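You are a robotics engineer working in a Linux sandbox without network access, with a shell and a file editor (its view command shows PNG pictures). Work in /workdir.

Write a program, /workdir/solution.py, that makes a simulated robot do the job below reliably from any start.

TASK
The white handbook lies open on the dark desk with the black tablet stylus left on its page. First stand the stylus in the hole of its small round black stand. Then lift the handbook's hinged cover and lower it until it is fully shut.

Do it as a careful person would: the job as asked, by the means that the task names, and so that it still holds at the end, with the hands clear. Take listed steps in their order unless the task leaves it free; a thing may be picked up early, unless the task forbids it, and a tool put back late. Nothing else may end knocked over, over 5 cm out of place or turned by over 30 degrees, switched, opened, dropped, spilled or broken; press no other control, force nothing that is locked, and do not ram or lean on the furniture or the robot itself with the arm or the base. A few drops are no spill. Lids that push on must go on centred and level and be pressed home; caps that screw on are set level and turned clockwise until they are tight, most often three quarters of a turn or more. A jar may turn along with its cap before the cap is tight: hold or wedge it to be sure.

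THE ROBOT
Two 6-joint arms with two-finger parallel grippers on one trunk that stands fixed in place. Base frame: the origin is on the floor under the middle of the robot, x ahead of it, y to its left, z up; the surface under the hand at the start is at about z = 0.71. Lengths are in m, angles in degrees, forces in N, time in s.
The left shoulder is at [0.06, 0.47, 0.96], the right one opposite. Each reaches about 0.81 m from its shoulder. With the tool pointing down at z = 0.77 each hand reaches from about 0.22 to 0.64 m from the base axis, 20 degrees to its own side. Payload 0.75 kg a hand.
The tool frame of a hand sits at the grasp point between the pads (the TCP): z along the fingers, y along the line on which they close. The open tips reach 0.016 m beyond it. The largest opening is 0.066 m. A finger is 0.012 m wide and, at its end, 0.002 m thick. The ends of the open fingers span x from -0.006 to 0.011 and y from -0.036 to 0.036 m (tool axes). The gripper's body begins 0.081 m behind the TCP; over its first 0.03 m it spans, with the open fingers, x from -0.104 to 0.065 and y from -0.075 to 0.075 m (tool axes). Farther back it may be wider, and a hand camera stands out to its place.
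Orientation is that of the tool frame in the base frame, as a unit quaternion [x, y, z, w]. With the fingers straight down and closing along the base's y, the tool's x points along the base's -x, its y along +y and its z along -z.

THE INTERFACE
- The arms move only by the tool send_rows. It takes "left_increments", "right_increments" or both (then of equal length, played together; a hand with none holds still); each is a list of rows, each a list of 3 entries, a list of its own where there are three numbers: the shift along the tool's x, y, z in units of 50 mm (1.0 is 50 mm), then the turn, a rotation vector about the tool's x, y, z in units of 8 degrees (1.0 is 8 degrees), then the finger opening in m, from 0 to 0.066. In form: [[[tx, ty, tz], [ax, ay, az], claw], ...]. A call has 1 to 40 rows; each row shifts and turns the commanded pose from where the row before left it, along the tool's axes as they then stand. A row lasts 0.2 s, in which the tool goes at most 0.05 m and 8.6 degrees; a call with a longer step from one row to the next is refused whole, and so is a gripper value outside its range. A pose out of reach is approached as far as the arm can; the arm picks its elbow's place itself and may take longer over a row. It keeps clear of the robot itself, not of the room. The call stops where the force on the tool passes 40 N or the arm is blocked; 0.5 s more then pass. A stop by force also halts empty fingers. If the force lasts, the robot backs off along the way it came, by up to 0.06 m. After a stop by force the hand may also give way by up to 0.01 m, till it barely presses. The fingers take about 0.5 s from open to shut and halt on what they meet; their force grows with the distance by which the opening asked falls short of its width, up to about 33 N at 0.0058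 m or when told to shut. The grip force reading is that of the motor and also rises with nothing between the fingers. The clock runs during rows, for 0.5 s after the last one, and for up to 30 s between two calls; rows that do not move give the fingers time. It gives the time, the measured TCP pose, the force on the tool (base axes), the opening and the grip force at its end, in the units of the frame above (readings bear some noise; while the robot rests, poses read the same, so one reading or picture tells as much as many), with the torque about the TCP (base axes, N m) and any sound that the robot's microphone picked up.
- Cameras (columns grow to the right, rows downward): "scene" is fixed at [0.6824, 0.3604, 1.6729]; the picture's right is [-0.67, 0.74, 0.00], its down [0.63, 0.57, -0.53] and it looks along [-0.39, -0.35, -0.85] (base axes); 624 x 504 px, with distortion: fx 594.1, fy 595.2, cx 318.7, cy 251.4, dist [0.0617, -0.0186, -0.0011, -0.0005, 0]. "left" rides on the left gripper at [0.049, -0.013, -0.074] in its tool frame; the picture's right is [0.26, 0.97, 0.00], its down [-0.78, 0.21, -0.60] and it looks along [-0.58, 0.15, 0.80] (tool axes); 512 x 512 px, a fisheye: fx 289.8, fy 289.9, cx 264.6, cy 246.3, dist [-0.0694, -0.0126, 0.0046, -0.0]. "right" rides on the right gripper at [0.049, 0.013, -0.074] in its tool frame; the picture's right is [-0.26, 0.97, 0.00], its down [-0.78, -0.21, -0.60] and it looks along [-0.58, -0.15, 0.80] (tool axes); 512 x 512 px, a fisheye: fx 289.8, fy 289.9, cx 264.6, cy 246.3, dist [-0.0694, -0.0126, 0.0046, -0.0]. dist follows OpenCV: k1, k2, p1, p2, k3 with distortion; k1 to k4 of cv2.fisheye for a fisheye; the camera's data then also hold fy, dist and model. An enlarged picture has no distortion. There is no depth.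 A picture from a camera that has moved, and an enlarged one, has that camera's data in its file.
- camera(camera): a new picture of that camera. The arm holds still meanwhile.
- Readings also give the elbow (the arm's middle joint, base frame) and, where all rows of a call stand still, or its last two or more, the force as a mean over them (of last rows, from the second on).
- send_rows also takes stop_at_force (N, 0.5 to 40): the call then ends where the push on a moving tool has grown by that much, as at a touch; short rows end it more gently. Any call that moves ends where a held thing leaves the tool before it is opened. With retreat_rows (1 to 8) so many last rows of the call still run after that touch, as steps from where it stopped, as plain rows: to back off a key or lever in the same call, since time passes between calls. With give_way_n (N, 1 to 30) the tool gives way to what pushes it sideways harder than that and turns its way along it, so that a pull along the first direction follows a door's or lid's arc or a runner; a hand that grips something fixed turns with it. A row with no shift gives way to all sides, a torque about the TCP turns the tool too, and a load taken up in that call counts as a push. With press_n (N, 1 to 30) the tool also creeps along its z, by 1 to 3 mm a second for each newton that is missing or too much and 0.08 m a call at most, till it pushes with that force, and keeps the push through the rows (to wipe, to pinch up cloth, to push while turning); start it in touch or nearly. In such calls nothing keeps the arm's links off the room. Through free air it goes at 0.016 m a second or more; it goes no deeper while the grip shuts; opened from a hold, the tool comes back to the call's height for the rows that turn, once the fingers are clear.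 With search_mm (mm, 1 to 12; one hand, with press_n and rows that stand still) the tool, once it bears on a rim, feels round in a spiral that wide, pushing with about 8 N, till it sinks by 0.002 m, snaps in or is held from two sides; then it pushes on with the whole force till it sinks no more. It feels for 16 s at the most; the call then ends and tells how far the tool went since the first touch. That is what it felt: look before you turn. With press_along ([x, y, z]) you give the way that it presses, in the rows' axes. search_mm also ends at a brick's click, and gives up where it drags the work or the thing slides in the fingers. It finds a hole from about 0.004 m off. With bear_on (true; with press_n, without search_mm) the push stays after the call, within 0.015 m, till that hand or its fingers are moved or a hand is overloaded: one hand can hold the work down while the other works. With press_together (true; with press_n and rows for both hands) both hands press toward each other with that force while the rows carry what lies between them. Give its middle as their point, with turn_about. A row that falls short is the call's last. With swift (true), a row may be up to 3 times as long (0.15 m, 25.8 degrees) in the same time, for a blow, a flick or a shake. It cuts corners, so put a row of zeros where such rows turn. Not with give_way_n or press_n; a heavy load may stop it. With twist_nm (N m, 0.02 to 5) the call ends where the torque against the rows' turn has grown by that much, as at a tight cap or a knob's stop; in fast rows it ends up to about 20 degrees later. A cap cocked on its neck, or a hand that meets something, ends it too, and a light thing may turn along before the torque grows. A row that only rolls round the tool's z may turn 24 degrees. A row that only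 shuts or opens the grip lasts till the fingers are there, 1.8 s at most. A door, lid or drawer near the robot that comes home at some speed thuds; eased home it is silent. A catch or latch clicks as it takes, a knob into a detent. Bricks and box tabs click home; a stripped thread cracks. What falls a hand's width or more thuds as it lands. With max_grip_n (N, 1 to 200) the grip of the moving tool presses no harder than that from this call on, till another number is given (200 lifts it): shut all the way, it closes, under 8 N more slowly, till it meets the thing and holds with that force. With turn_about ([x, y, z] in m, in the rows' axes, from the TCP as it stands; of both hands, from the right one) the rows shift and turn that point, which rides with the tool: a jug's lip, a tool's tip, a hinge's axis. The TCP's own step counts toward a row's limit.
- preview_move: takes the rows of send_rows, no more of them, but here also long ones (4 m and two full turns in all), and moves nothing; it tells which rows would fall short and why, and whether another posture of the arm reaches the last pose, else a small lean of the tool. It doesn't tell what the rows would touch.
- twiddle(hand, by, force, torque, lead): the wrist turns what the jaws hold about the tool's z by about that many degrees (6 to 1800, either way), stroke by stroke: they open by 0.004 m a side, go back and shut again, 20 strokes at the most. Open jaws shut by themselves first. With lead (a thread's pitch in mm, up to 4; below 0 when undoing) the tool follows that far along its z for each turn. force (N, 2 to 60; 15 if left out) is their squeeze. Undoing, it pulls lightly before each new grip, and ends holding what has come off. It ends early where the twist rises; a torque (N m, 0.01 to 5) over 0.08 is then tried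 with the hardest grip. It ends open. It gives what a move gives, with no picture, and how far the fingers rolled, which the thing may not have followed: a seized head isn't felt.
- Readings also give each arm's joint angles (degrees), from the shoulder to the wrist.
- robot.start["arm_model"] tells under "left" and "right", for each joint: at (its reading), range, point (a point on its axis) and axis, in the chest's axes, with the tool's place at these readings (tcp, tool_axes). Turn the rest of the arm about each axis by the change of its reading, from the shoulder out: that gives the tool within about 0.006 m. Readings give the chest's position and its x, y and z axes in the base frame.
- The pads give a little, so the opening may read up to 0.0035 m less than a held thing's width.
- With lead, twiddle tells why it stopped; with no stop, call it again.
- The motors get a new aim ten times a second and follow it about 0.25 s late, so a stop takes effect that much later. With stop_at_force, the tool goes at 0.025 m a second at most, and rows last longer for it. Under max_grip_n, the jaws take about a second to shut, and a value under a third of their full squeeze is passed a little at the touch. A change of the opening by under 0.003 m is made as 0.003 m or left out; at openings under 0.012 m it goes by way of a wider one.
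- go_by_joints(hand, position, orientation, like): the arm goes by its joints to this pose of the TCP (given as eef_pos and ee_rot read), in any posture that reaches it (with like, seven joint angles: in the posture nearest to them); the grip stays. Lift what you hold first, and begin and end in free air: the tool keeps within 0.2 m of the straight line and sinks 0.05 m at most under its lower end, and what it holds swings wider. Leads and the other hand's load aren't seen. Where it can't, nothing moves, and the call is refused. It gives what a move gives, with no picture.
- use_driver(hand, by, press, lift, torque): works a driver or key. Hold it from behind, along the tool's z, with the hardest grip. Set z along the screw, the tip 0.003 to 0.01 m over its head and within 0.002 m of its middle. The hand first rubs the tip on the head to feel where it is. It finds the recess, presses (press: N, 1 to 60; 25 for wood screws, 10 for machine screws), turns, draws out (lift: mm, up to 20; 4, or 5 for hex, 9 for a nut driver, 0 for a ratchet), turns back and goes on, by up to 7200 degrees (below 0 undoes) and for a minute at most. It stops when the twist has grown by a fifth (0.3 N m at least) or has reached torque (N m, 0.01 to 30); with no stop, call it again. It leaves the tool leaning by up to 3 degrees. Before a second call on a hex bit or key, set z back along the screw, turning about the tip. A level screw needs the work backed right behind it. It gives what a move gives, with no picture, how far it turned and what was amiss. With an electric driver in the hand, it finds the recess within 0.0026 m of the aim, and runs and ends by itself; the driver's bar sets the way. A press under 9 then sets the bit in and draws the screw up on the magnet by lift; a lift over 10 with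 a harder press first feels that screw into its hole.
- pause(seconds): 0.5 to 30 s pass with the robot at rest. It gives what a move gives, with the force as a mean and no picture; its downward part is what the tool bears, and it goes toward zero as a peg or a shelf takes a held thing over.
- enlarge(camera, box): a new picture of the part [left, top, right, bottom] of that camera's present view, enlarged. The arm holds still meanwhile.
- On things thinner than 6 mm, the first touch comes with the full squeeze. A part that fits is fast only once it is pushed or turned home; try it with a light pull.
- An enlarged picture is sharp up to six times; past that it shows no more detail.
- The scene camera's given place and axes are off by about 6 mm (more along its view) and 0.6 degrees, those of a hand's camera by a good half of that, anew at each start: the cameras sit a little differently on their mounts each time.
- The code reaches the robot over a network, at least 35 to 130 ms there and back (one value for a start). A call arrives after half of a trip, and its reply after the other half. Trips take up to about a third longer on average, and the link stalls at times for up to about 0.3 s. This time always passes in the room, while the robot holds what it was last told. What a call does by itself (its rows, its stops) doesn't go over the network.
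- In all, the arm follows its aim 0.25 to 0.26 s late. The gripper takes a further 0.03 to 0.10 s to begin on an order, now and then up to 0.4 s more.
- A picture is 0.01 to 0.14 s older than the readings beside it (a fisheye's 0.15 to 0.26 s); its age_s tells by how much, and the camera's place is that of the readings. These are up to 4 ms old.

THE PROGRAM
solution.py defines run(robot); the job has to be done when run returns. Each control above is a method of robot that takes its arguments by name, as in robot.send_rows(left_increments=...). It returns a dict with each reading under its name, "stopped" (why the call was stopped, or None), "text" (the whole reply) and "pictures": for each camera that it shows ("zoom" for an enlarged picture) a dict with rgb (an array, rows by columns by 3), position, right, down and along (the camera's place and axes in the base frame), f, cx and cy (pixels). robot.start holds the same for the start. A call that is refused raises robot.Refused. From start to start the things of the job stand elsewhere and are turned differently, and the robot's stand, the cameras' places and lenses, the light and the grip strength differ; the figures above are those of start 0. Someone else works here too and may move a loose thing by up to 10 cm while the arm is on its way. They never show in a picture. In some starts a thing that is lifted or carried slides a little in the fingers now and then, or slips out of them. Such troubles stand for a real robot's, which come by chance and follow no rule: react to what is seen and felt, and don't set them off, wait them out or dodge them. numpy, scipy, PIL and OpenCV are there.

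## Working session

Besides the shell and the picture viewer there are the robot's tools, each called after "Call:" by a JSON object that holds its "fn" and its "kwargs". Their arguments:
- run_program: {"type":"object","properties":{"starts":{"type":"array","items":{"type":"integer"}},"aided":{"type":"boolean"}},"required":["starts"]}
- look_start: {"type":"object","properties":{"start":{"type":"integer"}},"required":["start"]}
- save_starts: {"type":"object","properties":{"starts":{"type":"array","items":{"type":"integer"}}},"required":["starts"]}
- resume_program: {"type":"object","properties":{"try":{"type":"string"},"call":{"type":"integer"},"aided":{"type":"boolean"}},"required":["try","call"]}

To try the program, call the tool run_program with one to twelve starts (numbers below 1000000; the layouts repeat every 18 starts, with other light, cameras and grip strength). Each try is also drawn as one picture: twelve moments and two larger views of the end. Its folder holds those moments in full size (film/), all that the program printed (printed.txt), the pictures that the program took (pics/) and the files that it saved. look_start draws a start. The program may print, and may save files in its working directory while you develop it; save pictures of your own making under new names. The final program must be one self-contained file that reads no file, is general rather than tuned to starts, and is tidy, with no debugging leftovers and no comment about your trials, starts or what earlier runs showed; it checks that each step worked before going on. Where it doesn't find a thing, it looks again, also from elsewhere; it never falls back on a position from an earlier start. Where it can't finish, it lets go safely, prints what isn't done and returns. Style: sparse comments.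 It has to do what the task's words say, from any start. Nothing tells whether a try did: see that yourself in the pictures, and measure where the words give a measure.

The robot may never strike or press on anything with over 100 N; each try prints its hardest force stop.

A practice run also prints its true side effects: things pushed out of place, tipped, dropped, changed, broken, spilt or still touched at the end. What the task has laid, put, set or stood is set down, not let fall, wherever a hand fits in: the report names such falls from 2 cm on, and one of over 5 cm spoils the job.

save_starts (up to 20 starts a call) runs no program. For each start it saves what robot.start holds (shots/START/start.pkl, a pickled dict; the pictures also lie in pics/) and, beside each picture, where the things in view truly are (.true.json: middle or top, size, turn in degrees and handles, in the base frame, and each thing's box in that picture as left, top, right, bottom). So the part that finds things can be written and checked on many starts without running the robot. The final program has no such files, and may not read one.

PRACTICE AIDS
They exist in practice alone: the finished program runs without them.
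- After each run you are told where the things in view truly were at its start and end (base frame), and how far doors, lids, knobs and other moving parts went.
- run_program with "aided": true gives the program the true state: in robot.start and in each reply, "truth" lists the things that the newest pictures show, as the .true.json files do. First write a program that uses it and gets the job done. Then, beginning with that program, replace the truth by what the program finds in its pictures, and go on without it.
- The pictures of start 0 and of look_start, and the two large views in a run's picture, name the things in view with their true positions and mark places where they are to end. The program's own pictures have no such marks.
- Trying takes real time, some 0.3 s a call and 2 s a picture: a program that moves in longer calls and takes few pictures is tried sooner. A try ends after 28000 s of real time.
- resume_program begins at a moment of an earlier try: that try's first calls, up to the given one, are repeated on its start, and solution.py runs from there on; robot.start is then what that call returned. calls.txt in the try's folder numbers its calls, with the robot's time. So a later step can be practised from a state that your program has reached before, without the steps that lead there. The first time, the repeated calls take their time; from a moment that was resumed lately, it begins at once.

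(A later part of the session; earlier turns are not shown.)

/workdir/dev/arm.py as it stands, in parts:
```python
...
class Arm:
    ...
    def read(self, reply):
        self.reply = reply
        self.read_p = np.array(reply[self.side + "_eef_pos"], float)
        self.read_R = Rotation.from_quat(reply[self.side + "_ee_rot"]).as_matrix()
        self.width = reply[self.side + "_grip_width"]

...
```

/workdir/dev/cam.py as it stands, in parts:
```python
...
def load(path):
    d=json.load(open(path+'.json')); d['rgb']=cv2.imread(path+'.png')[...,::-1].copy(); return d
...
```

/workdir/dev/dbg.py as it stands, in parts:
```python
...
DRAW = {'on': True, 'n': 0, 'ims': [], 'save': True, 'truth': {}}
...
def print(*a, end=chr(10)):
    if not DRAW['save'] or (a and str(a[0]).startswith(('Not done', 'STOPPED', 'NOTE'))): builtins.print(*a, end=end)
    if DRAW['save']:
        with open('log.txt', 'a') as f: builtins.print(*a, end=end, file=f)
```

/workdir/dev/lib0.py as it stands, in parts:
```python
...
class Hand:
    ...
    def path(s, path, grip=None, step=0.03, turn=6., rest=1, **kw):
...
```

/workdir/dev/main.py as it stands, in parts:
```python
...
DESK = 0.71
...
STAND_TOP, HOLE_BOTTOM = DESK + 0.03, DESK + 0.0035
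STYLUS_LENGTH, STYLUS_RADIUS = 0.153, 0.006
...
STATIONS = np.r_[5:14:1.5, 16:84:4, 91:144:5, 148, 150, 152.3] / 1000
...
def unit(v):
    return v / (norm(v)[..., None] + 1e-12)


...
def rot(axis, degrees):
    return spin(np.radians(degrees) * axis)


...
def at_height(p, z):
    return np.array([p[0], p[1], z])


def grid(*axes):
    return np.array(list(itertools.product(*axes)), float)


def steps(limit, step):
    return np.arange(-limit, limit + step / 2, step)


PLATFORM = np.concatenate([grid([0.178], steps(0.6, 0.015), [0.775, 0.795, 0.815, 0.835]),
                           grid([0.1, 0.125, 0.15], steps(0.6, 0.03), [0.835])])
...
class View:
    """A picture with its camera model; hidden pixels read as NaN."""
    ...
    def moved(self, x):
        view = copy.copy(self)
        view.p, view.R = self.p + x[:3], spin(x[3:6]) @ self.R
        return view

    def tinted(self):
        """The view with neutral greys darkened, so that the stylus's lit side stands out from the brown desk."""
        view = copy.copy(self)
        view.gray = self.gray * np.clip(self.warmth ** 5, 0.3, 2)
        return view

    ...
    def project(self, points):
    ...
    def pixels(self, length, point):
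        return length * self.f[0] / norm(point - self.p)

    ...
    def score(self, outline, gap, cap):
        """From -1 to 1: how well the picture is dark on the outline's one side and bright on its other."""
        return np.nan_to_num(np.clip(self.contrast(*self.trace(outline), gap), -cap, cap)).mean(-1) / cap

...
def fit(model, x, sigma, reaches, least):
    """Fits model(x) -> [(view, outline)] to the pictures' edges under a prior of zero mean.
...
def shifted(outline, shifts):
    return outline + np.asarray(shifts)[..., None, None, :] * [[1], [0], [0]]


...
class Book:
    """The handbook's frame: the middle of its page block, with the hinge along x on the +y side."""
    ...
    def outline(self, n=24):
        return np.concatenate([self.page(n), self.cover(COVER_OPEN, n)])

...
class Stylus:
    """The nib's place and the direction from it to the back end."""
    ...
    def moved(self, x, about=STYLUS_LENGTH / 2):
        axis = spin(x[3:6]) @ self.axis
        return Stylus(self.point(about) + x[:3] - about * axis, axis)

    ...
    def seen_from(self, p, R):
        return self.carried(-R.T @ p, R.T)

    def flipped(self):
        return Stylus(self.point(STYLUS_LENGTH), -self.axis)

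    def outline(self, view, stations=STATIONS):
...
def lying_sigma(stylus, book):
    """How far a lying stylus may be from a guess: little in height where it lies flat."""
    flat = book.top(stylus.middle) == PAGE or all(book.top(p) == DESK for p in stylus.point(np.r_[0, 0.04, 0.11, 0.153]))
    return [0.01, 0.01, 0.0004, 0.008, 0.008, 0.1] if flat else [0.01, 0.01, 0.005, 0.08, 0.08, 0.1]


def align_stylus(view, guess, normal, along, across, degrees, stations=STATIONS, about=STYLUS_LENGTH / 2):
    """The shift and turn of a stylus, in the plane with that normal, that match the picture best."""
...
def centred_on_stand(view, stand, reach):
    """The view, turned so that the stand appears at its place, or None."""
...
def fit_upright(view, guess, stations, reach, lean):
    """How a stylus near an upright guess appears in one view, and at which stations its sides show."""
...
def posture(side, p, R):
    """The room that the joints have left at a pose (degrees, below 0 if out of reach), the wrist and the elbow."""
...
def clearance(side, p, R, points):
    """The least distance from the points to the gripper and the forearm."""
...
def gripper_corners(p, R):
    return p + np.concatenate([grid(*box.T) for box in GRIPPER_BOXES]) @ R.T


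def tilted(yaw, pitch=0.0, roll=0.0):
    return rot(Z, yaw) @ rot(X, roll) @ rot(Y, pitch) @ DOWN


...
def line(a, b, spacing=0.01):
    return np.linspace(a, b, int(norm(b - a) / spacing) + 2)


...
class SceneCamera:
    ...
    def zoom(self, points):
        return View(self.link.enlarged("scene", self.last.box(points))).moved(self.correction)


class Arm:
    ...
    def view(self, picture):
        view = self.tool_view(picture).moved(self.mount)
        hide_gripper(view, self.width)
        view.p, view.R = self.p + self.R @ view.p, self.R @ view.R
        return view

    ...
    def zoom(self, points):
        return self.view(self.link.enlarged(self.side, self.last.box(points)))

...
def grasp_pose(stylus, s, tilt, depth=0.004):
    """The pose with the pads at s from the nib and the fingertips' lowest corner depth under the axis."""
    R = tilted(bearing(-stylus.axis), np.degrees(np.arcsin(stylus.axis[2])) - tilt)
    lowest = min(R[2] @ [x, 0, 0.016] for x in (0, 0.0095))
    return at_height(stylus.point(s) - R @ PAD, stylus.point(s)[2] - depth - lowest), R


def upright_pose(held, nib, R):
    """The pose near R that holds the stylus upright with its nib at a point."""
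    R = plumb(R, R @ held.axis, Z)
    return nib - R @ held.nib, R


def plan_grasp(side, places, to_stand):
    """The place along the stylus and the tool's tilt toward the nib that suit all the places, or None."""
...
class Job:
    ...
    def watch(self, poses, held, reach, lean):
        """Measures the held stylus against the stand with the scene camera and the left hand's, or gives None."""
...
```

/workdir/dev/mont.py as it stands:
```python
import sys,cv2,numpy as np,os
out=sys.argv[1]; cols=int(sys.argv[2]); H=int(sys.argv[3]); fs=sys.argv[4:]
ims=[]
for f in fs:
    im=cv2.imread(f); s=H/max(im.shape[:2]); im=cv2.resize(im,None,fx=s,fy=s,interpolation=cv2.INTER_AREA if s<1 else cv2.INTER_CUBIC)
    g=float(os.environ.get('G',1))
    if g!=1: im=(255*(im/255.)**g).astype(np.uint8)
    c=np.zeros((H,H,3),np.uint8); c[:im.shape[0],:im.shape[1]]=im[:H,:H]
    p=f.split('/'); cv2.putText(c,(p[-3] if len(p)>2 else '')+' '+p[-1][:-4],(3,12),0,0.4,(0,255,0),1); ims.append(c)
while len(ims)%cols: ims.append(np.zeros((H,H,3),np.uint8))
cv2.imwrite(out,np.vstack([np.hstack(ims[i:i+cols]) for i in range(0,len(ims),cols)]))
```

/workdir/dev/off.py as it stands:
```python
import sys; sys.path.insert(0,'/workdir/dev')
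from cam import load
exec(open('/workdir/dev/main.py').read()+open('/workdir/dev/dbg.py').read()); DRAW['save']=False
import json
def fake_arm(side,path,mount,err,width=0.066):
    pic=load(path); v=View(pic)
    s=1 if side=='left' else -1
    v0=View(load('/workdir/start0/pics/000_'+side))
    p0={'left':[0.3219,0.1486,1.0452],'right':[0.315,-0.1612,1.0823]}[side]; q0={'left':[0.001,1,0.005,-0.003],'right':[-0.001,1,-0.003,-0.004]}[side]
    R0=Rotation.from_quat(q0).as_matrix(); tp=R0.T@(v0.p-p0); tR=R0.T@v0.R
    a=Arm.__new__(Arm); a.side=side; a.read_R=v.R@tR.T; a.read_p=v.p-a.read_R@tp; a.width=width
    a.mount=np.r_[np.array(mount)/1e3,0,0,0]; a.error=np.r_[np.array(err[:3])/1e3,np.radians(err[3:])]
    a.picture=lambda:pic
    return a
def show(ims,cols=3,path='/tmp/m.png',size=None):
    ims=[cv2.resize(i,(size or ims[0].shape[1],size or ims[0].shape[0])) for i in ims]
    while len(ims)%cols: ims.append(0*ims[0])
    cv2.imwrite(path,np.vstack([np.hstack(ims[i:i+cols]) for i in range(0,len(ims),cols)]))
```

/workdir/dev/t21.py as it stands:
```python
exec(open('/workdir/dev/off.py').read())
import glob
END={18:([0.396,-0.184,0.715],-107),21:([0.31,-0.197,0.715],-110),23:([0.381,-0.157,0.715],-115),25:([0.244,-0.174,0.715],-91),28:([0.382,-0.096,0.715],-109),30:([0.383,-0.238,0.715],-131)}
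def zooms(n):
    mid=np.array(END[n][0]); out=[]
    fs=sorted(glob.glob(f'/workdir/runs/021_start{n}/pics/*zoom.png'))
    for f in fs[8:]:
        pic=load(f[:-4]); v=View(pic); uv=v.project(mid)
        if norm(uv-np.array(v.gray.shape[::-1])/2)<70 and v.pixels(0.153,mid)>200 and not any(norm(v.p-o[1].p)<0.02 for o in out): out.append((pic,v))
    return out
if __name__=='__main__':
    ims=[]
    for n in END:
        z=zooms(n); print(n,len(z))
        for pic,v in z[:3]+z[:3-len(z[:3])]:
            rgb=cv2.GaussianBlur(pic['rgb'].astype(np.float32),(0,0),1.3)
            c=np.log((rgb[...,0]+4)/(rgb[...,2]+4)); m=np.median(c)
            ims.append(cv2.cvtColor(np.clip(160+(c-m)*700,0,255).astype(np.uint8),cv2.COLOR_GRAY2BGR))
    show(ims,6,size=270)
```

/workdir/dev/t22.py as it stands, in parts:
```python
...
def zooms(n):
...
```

View /tmp/m.png

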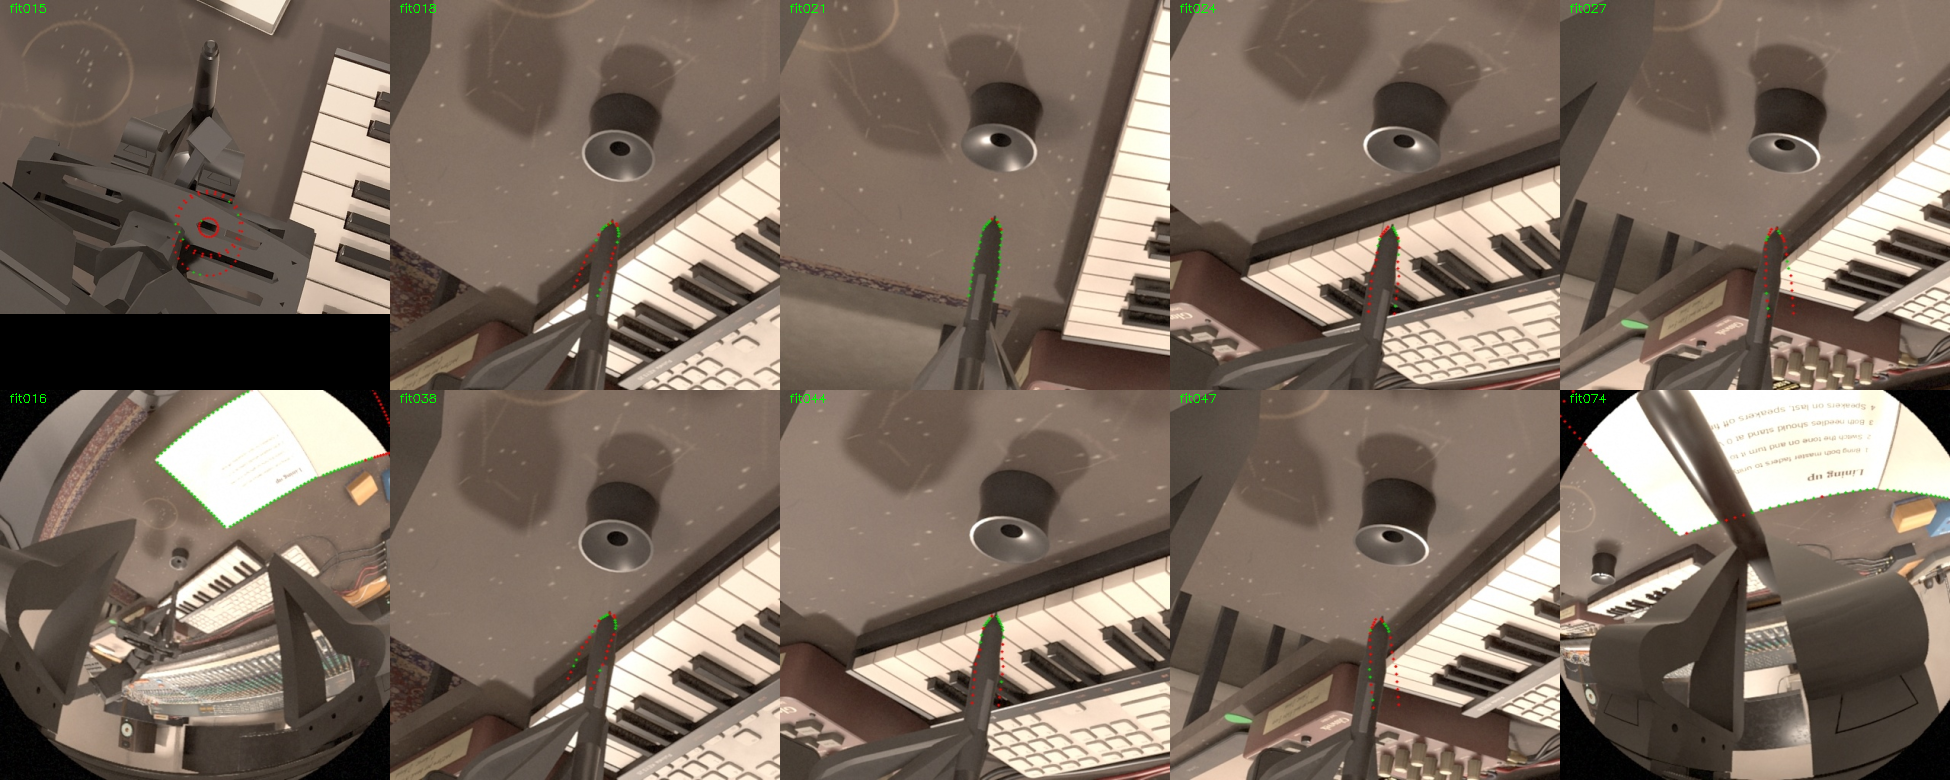

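```bash
cd /workdir && cat > dev/t24.py <<'E'
exec(open('/workdir/dev/off.py').read())
import glob,re,os,io,contextlib,pickle
def collect():
    out=[]
    for d in sorted(glob.glob('/workdir/runs/0[12]*_start*')):
        r=int(d.split('/')[-1][:3])
        if r not in (16,17,20,22) or not os.path.exists(d+'/log.txt'): continue
        log=open(d+'/log.txt',errors='ignore').read()
        m=re.search(r'^stand \[\s*([-\d.]+)\s+([-\d.]+)',log,re.M)
        if not m: continue
        stand=np.array([float(m[1]),float(m[2]),710])/1e3
        g=[float(x) for x in re.findall(r'gripped 0.0[01]\d* t=([\d.]+)',log)]; s=[float(x) for x in re.findall(r'^sunk .*?t=([\d.]+)',log,re.M)]
        if not s: continue
        t0=max(x for x in g if x<s[0]); t1=s[0]-2
        wins=[(t0,t1)]+([(36,130)] if d.endswith('22_start56') else [])
        for l in open(d+'/calls.txt'):
            a=l.split()
            if len(a)>3 and a[3]=='enlarge' and any(u<float(a[1])<w for u,w in wins):
                pic=load(d+'/pics/%03d_zoom'%int(a[0])); v=View(pic)
                if not 120<v.pixels(0.1,stand)<420: continue
                with contextlib.redirect_stdout(io.StringIO()):
                    DRAW['on']=False; w=centred_on_stand(v,stand,0.036); DRAW['on']=True
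                if w is not None: out.append((d.split('/')[-1]+'/'+a[0],pic,w.p,w.R,stand))
    return out
if __name__=='__main__':
    o=collect(); print(len(o)); pickle.dump(o,open('/tmp/watch.pkl','wb'))
E
time python3 dev/t24.py
cat > dev/t25.py <<'E'
exec(open('/workdir/dev/t24.py').read().split("def collect")[0])
import sys
data=pickle.load(open('/tmp/watch.pkl','rb'))
def views():
    for name,pic,p,R,stand in data:
        v=View(pic); v.p,v.R=p,R
        yield name,v,stand
ST=STATIONS[STATIONS<0.055]
if __name__=='__main__':
    res=[]
    for name,v,stand in views():
        DRAW['ims']=[]
        with contextlib.redirect_stdout(io.StringIO()):
            s,seen=fit_upright(v,Stylus(stand+0.06*Z,Z),ST,0.03,14)
        res.append((seen.mean(),name,DRAW['ims'][-1],v.project(stand+0.075*Z),v.pixels(0.06,stand)))
    sc=np.array([r[0] for r in res]); print(len(sc),np.histogram(sc,np.arange(0,1.11,0.1))[0])
    bad=[r for r in res if r[0]<0.62]
    ims=[]
    for s,n,im,c,h in bad[::max(1,len(bad)//32+1)]:
        im=cv2.getRectSubPix(im,(int(1.7*h),int(1.7*h)),tuple(map(float,c))); im=cv2.resize(im,(240,240))
        cv2.putText(im,'%s %.2f'%(n[1:].replace('_start',' '),s),(2,12),0,0.45,(0,255,255)); ims.append(im)
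    show(ims,8)
E
time python3 dev/t25.py
```

```text
Traceback (most recent call last):
  File "/workdir/dev/t24.py", line 26, in <module>
    o=collect(); print(len(o)); pickle.dump(o,open('/tmp/watch.pkl','wb'))
  File "/workdir/dev/t24.py", line 19, in collect
    pic=load(d+'/pics/%03d_zoom'%int(a[0])); v=View(pic)
  File "/workdir/dev/cam.py", line 8, in load
    d=json.load(open(path+'.json')); d['rgb']=cv2.imread(path+'.png')[...,::-1].copy(); return d
                ~~~~^^^^^^^^^^^^^^
FileNotFoundError: [Errno 2] No such file or directory: '/workdir/runs/016_start15/pics/044_zoom.json'

real	0m0.764s
user	0m0.683s
sys	0m0.132s
Traceback (most recent call last):
  File "/workdir/dev/t25.py", line 3, in <module>
    data=pickle.load(open('/tmp/watch.pkl','rb'))
                     ~~~~^^^^^^^^^^^^^^^^^^^^^^^
FileNotFoundError: [Errno 2] No such file or directory: '/tmp/watch.pkl'

real	0m0.462s
user	0m0.625s
sys	0m0.036s
```

View /tmp/m.png

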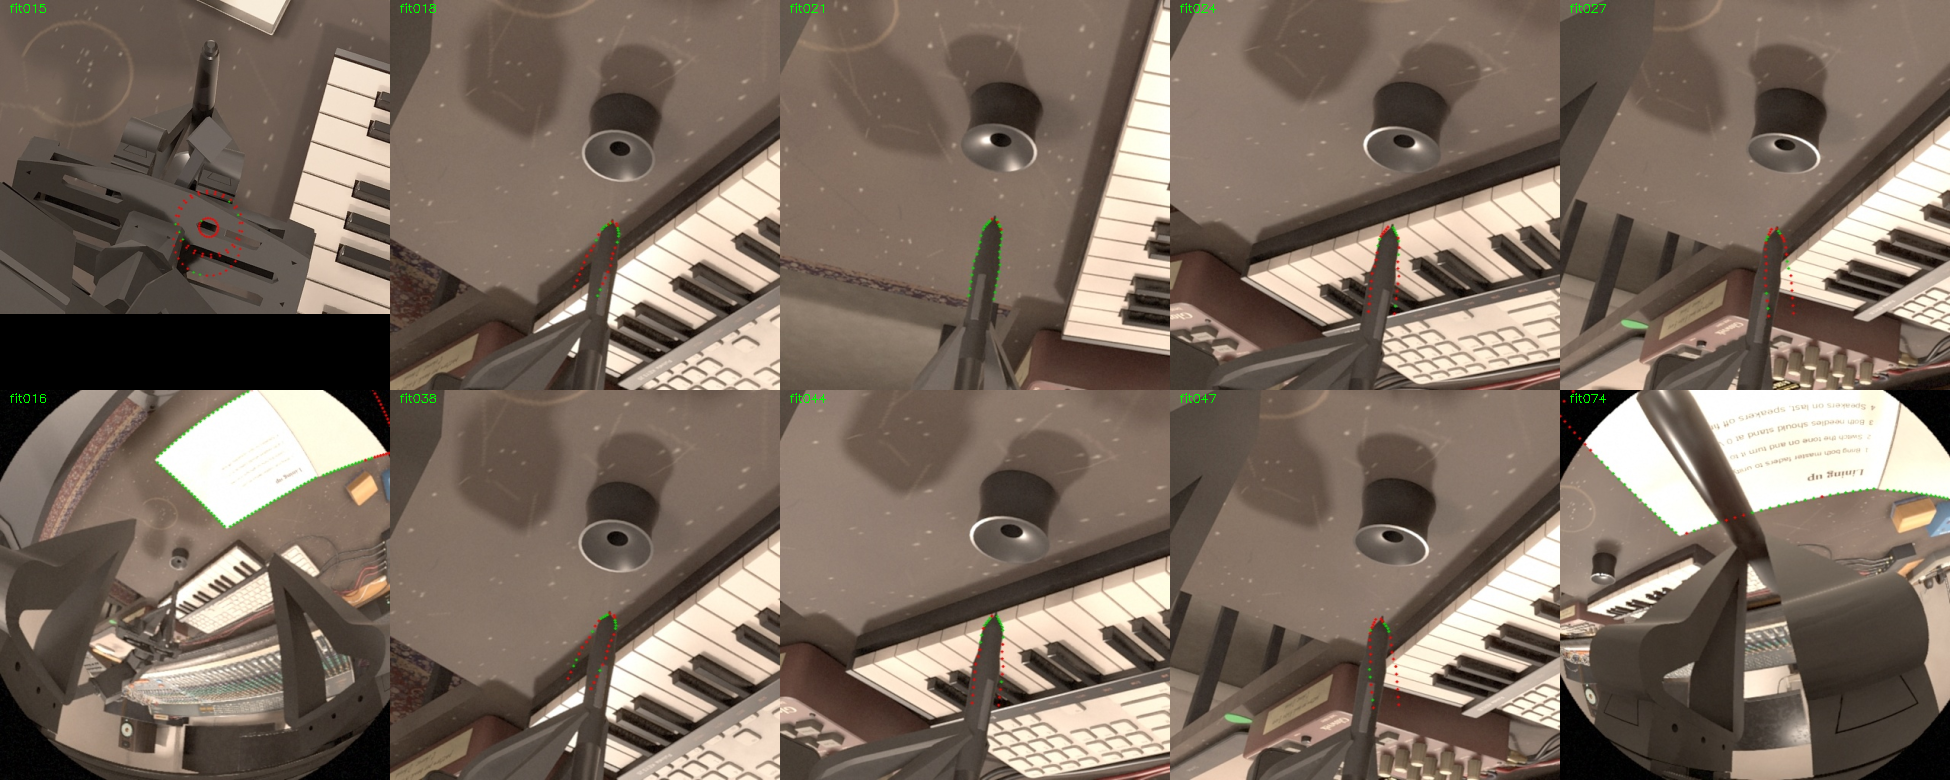

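```bash
cd /workdir && ls runs/016_start15/pics | grep png | tr '\n' ' ' | cut -c1-700; echo; grep enlarge runs/016_start15/calls.txt | tr '\n' ';' | cut -c1-500; echo; ls runs/022_start56/pics | grep png | tr '\n' ' ' | cut -c1-500; echo; grep enlarge runs/022_start56/calls.txt | tr '\n' ';' | cut -c1-300; df -h /workdir | tail -1
```

```text
000_left.png 000_right.png 000_scene.png 001_scene.png 004_left.png 005_left.png 012_right.png 013_right.png 017_scene.png 018_scene.png 019_zoom.png 020_scene.png 021_zoom.png 025_right.png 027_right.png 029_right.png 042_right.png 049_right.png 051_scene.png 052_zoom.png 055_left.png 056_zoom.png 058_scene.png 059_zoom.png 060_left.png 061_zoom.png 095_scene.png 096_zoom.png 099_left.png 100_left.png 101_zoom.png 104_scene.png 105_scene.png 108_left.png 112_left.png 116_left.png 119_left.png 122_right.png 128_right.png 130_right.png 132_right.png 133_left.png 155_scene.png 191_scene.png 192_scene.png 193_zoom.png 195_left.png 196_left.png 197_zoom.png 

16 21.4 s enlarge;18 21.9 s enlarge;44 56.8 s enlarge;47 64.2 s enlarge;50 66.5 s enlarge;52 67.0 s enlarge;80 109.5 s enlarge;84 116.7 s enlarge;165 232.1 s enlarge;169 239.5 s enlarge;

000_left.png 000_right.png 000_scene.png 001_scene.png 004_left.png 005_left.png 012_right.png 013_right.png 017_scene.png 018_scene.png 019_zoom.png 020_scene.png 021_zoom.png 025_right.png 027_right.png 029_right.png 036_right.png 043_right.png 045_scene.png 046_zoom.png 049_left.png 050_zoom.png 052_left.png 053_zoom.png 056_left.png 057_zoom.png 059_left.png 060_zoom.png 063_scene.png 064_zoom.png 065_zoom.png 066_zoom.png 067_zoom.png 070_left.png 071_left.png 072_zoom.png 077_right.png 080

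16 19.4 s enlarge;18 19.8 s enlarge;39 47.0 s enlarge;42 52.4 s enlarge;45 55.4 s enlarge;48 59.3 s enlarge;51 62.4 s enlarge;54 65.2 s enlarge;55 65.3 s enlarge;56 65.4 s enlarge;57 65.5 s enlarge;62 70.1 s enlarge;69 79.5 s enlarge;72 84.9 s enlarge;75 88.0 s enlarge;78 91.9 s enlarge;81 95.0 s en
/dev/vda        252G  3.1G   79G   4% /
```

```bash
cd /workdir && python3 - <<'E'
s=open('dev/t24.py').read()
s=s.replace("""        for l in open(d+'/calls.txt'):
            a=l.split()
            if len(a)>3 and a[3]=='enlarge' and any""","""        for l,f in zip([l for l in open(d+'/calls.txt') if 'enlarge' in l],sorted(glob.glob(d+'/pics/*zoom.png'))):
            a=l.split(); a[0]=f.split('/')[-1][:3]
            if any""")
open('dev/t24.py','w').write(s)
E
time python3 dev/t24.py && time python3 dev/t25.py
```

```text
162
162 [ 0  7  8 12 11 13 11 24 48 28  0]
real	0m24.981s
user	0m23.656s
sys	0m1.258s

real	1m52.675s
user	1m51.185s
sys	0m0.463s
```

View /tmp/m.png

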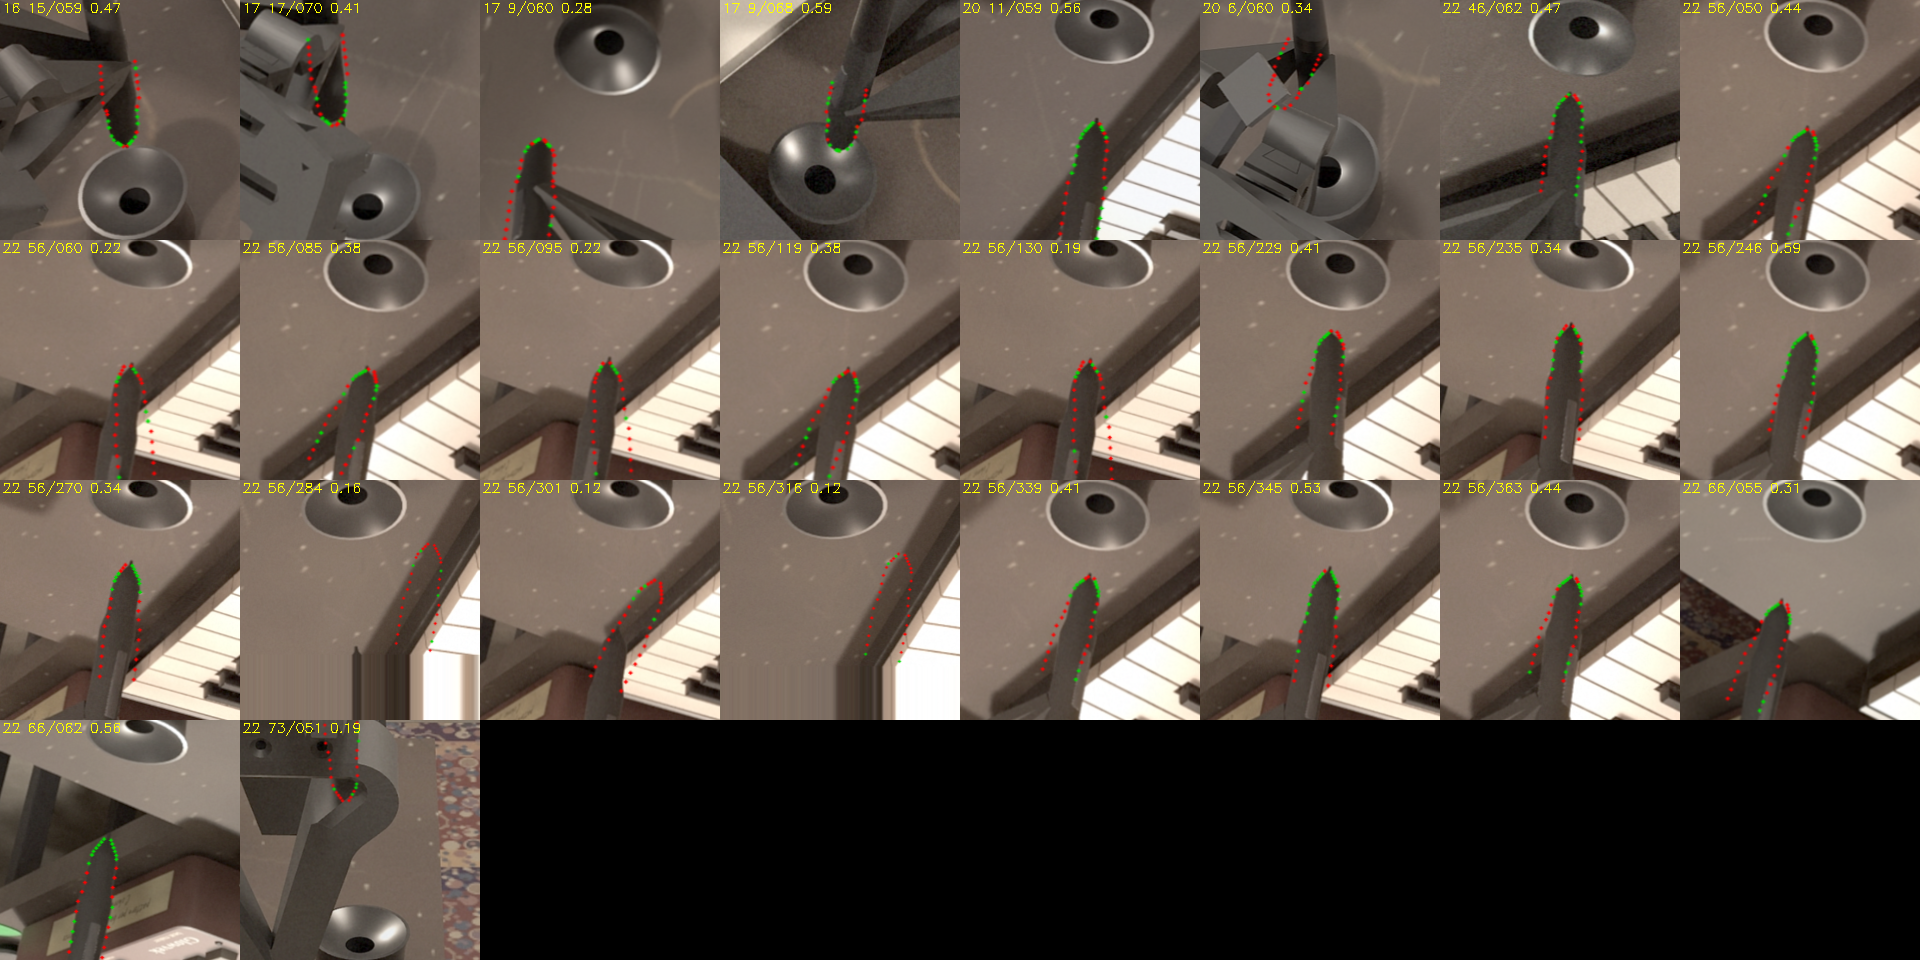

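```bash
cd /workdir && for d in runs/016* runs/017* runs/020* runs/022*; do echo -n "$(basename $d) "; grep -a -m1 triangulate $d/log.txt | sed 's/\[[0-9]*\] //; s/ *triangulate//' | awk -F']' '{printf "%s] %s] %s\n",$1,$2,$4}'; done
cat > dev/t26.py <<'E'
exec(open('/workdir/dev/off.py').read())
import glob
scenes=[np.array(json.load(open(f))['position']) for f in glob.glob('/workdir/runs/022*/pics/000_scene.json')+glob.glob('/workdir/shots/*/pics/000_scene.json')]
print(np.array(scenes).T.round(2))
for n in range(18):
    T={t['name']:t for t in json.load(open(f'/workdir/shots/{n}/pics/000_scene.true.json'))['things']}
    if 'pen stand' not in T: continue
    stand=at_height(T['pen stand']['centre'],DESK); st=Stylus(np.array(T['stylus']['centre'])+STYLUS_LENGTH/2*X,-X)
    g=plan_grasp('right',[st],True); held=st.seen_from(*grasp_pose(st,*g))
    opts=[]
    for yaw in range(-120,61,10):
        poses = [upright_pose(held, at_height(stand, z), tilted(yaw, 55)) for z in (HOLE_BOTTOM, STAND_TOP + 0.04)]
        room = min(posture("right", *pose)[0] for pose in poses)
        gap = min(clearance("right", p - back * R[:, 2], R, PLATFORM) for p, R in poses for back in (0, 0.06))
        if room > 3 and gap > 0.012 and gripper_corners(*poses[0])[:, 2].min() > DESK + 0.015:
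            pose=upright_pose(held, at_height(stand, STAND_TOP+0.03), tilted(yaw, 55))
            vis=[min(clearance('right',*pose,line(at_height(stand,z),s)[:40]) for z in (STAND_TOP,STAND_TOP+0.03))>0.002 for s in scenes]
            opts.append((min(room, 15) / 5 + min(gap, 0.035) * 150 - abs(yaw + 85) / 80,yaw,vis))
    sc=np.array([o[0] for o in opts]); V=np.array([o[2] for o in opts]); b=sc.argmax()
    print(n,stand[:2]*1e3,g,'yaws',[o[1] for o in opts][::len(opts)-1 or 1],'best',opts[b][1],'visible',V[b].sum(),'bonus1',V[(sc[:,None]+V).argmax(0),np.arange(len(scenes))].sum(),'bonus2',V[(sc[:,None]+2*V).argmax(0),np.arange(len(scenes))].sum(),'any',V.any(0).sum(),'of',len(scenes))
E
python3 dev/t26.py
```

```text
016_start15  [ 0.7 -0.1 -0.1]  [0.3 1.4 0.5]  0.84
016_start16  [0.1 1.5 1.7]  [ 0.2 -0.1  0.2]  0.99
016_start7  [ 3.2 -0.   0.2]  [-1.4 -0.7 -2. ]  0.28
017_start1 017_start10  [ 0.2 -1.1 -0.9]  [-0.3 -1.8 -0.4]  0.99
017_start13  [-6.5 -4.6 -3.7]  [-1.2  1.4 -1.5]  1.0
017_start17  [ -3.8  -1.1 -16.5]  [-0.3  1.9 -0.4]  0.41
017_start4  [-2.1  2.1  1.6]  [0.4 1.9 0.5]  0.58
017_start9  [-13.1 -29.    3.8]  [3.3 0.6 4.8]  0.46
020_start1  [ -1.9  -4.7 -13.8]  [ 0.5 -0.7  0.7]  0.85
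020_start11  [ 3.7  2.  -1.8]  [ 0.5 -0.6  0.7]  0.76
020_start14  [ 0.6 -0.7 -1.2]  [-0.2  0.4 -0.3]  0.88
020_start22  [ 2.7 -0.  -3. ]  [-0.5  0.3 -0.7]  0.86
020_start31  [-6.2 -9.5 -0.5]  [-1.9 -0.4 -2.8]  0.96
020_start6  [ -4.2  -2.2 -14.6]  [0.3 0.9 0.5]  0.46
022_start40  [ 4.2  2.6 -4.3]  [-0.3  0.3 -0.4]  1.0
022_start45  [-16.7 -16.7   4.9]  [-1.2 -0.2 -1.8]  0.91
022_start46  [ 3.8 -0.8 -1.1]  [-0.3  1.1 -0.5]  0.85
022_start49  [-4.7 -6.3 -5.7]  [-1.2 -0.2 -1.8]  1.0
022_start53  [ 1.   1.2 -3.3]  [-0.6  2.1 -0.9]  0.73
022_start54  [ 1.  -4.2 -1.8]  [-1.5 -1.8 -2.2]  0.64
022_start56  [ 2.5  2.  -8.9]  [-0.6  7.8 -0.8]  0.43
022_start57  [-6.1 -1.  -9.7]  [-0.2  0.3 -0.2]  0.81
022_start59  [-15.5  -9.6   0.6]  [-2.1 -0.5 -3. ]  0.83
022_start62  [0.6 1.7 0.8]  [ 0.5 -0.2  0.7]  1.0
022_start66  [ -8.6  -2.1 -10.8]  [-0.3  1.  -0.4]  0.83
022_start73  [ -2.1  -5.6 -13.7]  [ 0.1 -0.4  0.2]  0.31
[[ 0.9  0.8  0.7  0.6  0.8  0.9  0.3  0.8  0.8  0.7  1.   0.8  0.9  0.6  0.9  0.8 -0.1  0.9  0.8  0.7  0.6  0.9  0.7  0.7  0.9  0.8  0.8  1.   0.9  0.9]
 [-0.1  0.3  0.3 -0.5  0.4 -0.3  0.8 -0.4  0.5 -0.2  0.1  0.3 -0.3 -0.5 -0.4 -0.6 -0.4 -0.1  0.6 -0.2 -0.5 -0.4 -0.3  0.4  0.2 -0.4  0.4 -0.2 -0.5  0.3]
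 [ 1.5  1.6  1.6  1.6  1.5  1.5  1.4  1.5  1.4  1.6  1.4  1.4  1.4  1.5  1.4  1.4  1.6  1.6  1.4  1.5  1.6  1.4  1.5  1.7  1.5  1.4  1.5  1.4  1.8  1.4]]
0 [ 491. -262.] (0.07500000000000001, 35.0) yaws [-120, -50] best -90 visible 16 bonus1 23 bonus2 23 any 23 of 30
1 [ 307. -194.] (0.07500000000000001, 35.0) yaws [-110, 60] best -90 visible 20 bonus1 23 bonus2 23 any 28 of 30
2 [ 490. -245.] (0.07500000000000001, 35.0) yaws [-120, -50] best -90 visible 16 bonus1 23 bonus2 23 any 23 of 30
3 [ 371. -263.] (0.055, 35.0) yaws [-120, 60] best -90 visible 15 bonus1 24 bonus2 24 any 25 of 30
4 [ 435. -194.] (0.07500000000000001, 35.0) yaws [-120, -30] best -90 visible 15 bonus1 23 bonus2 23 any 23 of 30
5 [ 466. -202.] (0.07500000000000001, 35.0) yaws [-120, -40] best -90 visible 15 bonus1 21 bonus2 21 any 21 of 30
6 [ 398. -293.] (0.07500000000000001, 35.0) yaws [-120, 60] best -90 visible 18 bonus1 25 bonus2 25 any 27 of 30
7 [ 241. -258.] (0.055, 35.0) yaws [-70, 60] best -20 visible 9 bonus1 10 bonus2 14 any 16 of 30
8 [ 428. -183.] (0.07500000000000001, 35.0) yaws [-120, -30] best -90 visible 15 bonus1 22 bonus2 22 any 22 of 30
9 [ 243. -171.] (0.055, 35.0) yaws [-70, 60] best -30 visible 7 bonus1 9 bonus2 15 any 18 of 30
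10 [ 416. -138.] (0.055, 35.0) yaws [-120, -40] best -90 visible 12 bonus1 18 bonus2 18 any 18 of 30
11 [ 489. -175.] (0.07500000000000001, 35.0) yaws [-120, -50] best -90 visible 15 bonus1 21 bonus2 21 any 21 of 30
12 [ 458. -342.] (0.07500000000000001, 35.0) yaws [-120, 60] best -90 visible 20 bonus1 25 bonus2 25 any 26 of 30
13 [ 293. -149.] (0.07500000000000001, 35.0) yaws [-100, 30] best -90 visible 20 bonus1 22 bonus2 23 any 23 of 30
14 [ 387. -250.] (0.07500000000000001, 35.0) yaws [-120, 60] best -90 visible 17 bonus1 25 bonus2 25 any 27 of 30
15 [ 389. -239.] (0.055, 35.0) yaws [-120, 0] best -90 visible 14 bonus1 23 bonus2 23 any 23 of 30
16 [ 431. -332.] (0.07500000000000001, 35.0) yaws [-120, 60] best -90 visible 17 bonus1 25 bonus2 25 any 26 of 30
17 [ 381. -272.] (0.07500000000000001, 35.0) yaws [-120, 60] best -90 visible 19 bonus1 26 bonus2 26 any 27 of 30
```

```bash
cd /workdir/runs/022_start57 && grep -a "sight" log.txt | cut -c1-12 | tr '\n' ' '; grep -a -h "sight" ../022*/log.txt | awk '{for(i=1;i<=NF;i++) if($i=="p") printf "%s ", $(i-1)}'; f=$(grep -a "sight.* 0.11 p" log.txt | sed 's/^\[\([0-9]*\)\].*/\1/'); python3 ../../dev/mont.py /tmp/m.png 3 560 $(printf "fit%03d.jpg fit%03d.jpg " $((f-1)) $f) $(printf "fit%03d.jpg" $(grep -a "sight.* 0.5 p" log.txt | sed 's/^\[\([0-9]*\)\].*/\1/'))
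```

```text
[11]   sight [12]   sight [13]   sight [28]   sight [29]   sight [30]   sight [45]   sight [51]   sight [52]   sight [53]   sight [59]   sight [60]   sight [61]   sight 0.7 0.73 0.69 0.12 0.73 0.61 0.57 0.73 0.69 0.59 0.78 0.68 0.68 0.73 0.72 0.61 0.62 0.74 0.59 0.76 0.73 0.69 0.73 0.78 0.55 0.62 0.72 0.54 0.72 0.73 0.62 0.01 0.57 0.53 0.11 0.64 0.57 0.5 0.7 0.68 0.68 0.8 0.58 0.65 0.12 0.66 0.73 0.68 0.72 0.69 0.7 0.68 0.74 0.65 
```

View /tmp/m.png

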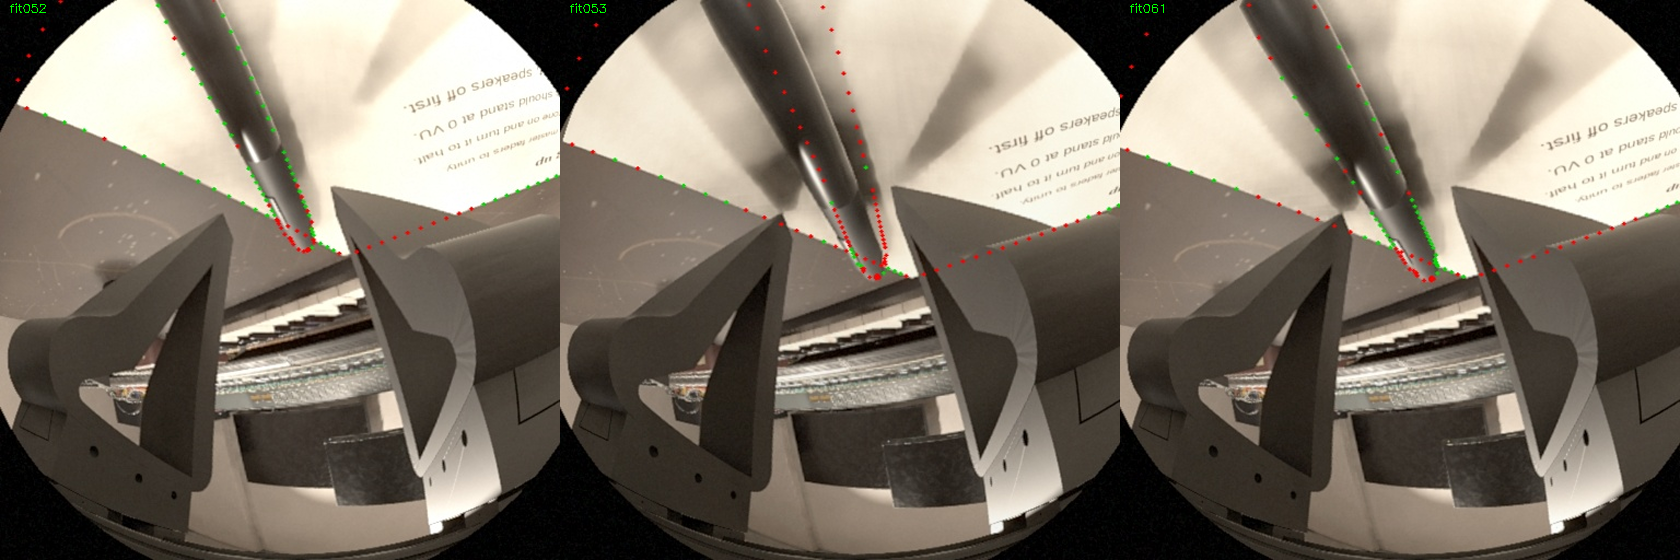

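```bash
cd /workdir && cat > dev/t27.py <<'E'
exec(open('/workdir/dev/t22.py').read().split("ims=[]")[0])
import pickle,os
DRAW['on']=False
cases=[]
for n in END:
    T={t['name']:t for t in json.load(open(f'/workdir/shots/{n%18}/pics/000_scene.true.json'))['things']}
    b=T['handbook']; book=Book(b['centre'][0],b['centre'][1],b['yaw']+90)
    ax=rot(Z,END[n][1]+90)@-X; true=Stylus(np.array(END[n][0])+0.001*Z-STYLUS_LENGTH/2*ax,ax)
    for pic,v in zooms(n):
        cases.append((n,pic,book,true.moved(align_stylus(v.tinted(),true,Z,0.03,0.03,6))))
pickle.dump([(n,p,b.pose,g.nib,g.axis) for n,p,b,g in cases],open('/tmp/desk.pkl','wb'))
E
python3 dev/t27.py
cat > dev/t28.py <<'E'
exec(open('/workdir/dev/off.py').read())
import pickle
DRAW['on']=False
cases=[(n,p,Book(*b),Stylus(a,c)) for n,p,b,a,c in pickle.load(open('/tmp/desk.pkl','rb'))]
def tint(v,kk,kg,blur,pic):
    w=copy.copy(v)
    r,g,b=cv2.split(cv2.GaussianBlur(pic['rgb'].astype(np.float32),(0,0),blur)+8)
    warm=r/b/np.median(r/b); m=np.median(v.gray)
    w.gray=100*(np.minimum(v.gray/m,2))**kg*np.clip(warm**kk,0.2,2)
    return w
def al(view,guess,cap):
    shifts = grid(steps(0.016, 0.002), steps(0.008, 0.001)) @ [guess.axis, unit(np.cross(Z, guess.axis))]
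    gap=np.clip(view.pixels(0.0015, guess.middle), 2, 7); trials=[]
    for turn in np.radians(steps(3, 1))[:, None] * Z:
        trials.append((turn, view.score(shifted(guess.moved(np.r_[0, 0, 0, turn]).outline(view), shifts), gap, cap)))
    turn, scores = max(trials, key=lambda trial: trial[1].max())
    return guess.moved(np.r_[shifts[scores.argmax()], turn]),scores.max()
if __name__=='__main__':
  for kk,kg,blur,cap in [(5,1,1.2,0.8),(5,1,1.2,0.3),(8,1,1.2,0.3),(5,0.5,1.2,0.2),(5,0.25,1.2,0.15),(5,0.25,2,0.15),(5,0,1.6,0.15),(5,0.5,2,0.2)]:
    S=[];A=[]
    for n,pic,book,g in cases:
        v=tint(View(pic),kk,kg,blur,pic); r=[];a=[]
        for t in (g,g.flipped()):
            t,s=al(v,t,cap)
            x,(seen,)=fit(lambda x: [(v, t.moved(x).outline(v))], np.zeros(6), lying_sigma(t, book), (4, 3, 2, 2), 0.1)
            r.append(seen.mean()); a.append(s)
        S.append(r);A.append(a)
    S=np.array(S);A=np.array(A)
    print(kk,kg,blur,cap,'seen',(S[:,0]*100).astype(int),'dir',(S[:,0]>S[:,1]).sum(),'| score',(A[:,0]*100).astype(int),(A[:,0]>A[:,1]).sum(),len(S))
E
time python3 dev/t28.py
```

```text
5 1 1.2 0.8 seen [21 29 18 79 74 50 55 52 58 55 68 24 68 24 37 71 29 20] dir 13 | score [60 66 26 53 64 80 49 71 52 73 61 38 48 41 40 66 68 53] 8 18
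5 1 1.2 0.3 seen [35 25 18 82 74 54 55 52 28 27 68 18 68 25 27 66 25 35] dir 12 | score [93 80 48 84 97 98 85 97 81 94 95 60 84 70 65 89 89 84] 12 18
8 1 1.2 0.3 seen [25 22 28 67 59 52 54 50 47 29 63 14 58 64 32 78 16 24] dir 12 | score [ 96  81  52  97  99 100  99  99  89  96  98  60  92  72  69  98  93  78] 13 18
5 0.5 1.2 0.2 seen [24 29 22 60 63 50 62 55 21 54 51 10 59 40 33 63 28 29] dir 15 | score [95 79 49 99 99 99 99 99 93 95 98 56 93 86 74 99 92 84] 15 18
5 0.25 1.2 0.15 seen [25 25 13 58 56 56 54 51 41 40 59 24 54 47 31 66 32 33] dir 16 | score [ 95  81  44  99 100 100 100  97  97  98 100  64  99  93  84 100  95  93] 18 18
5 0.25 2 0.15 seen [67 24 33 70 60 44 62 39 48 52 66 22 60 29 27 59 29 20] dir 18 | score [ 96  82  42 100 100 100 100  98  97  98 100  62  97  92  83 100  97  97] 17 18
5 0 1.6 0.15 seen [33 22 12 63 45 22 55 17 60 51 51 28 40 29 28 55 22 27] dir 14 | score [ 98  81  47  99 100  99 100  95 100  98  99  66  99  95  91 100  95  97] 17 18
5 0.5 2 0.2 seen [62 35 24 66 68 63 67 59 67 64 71 27 74 48 25 71 33 27] dir 16 | score [97 82 48 97 99 99 99 99 93 96 98 59 92 84 73 99 93 88] 16 18
real	0m22.738s
user	0m22.598s
sys	0m0.268s
```

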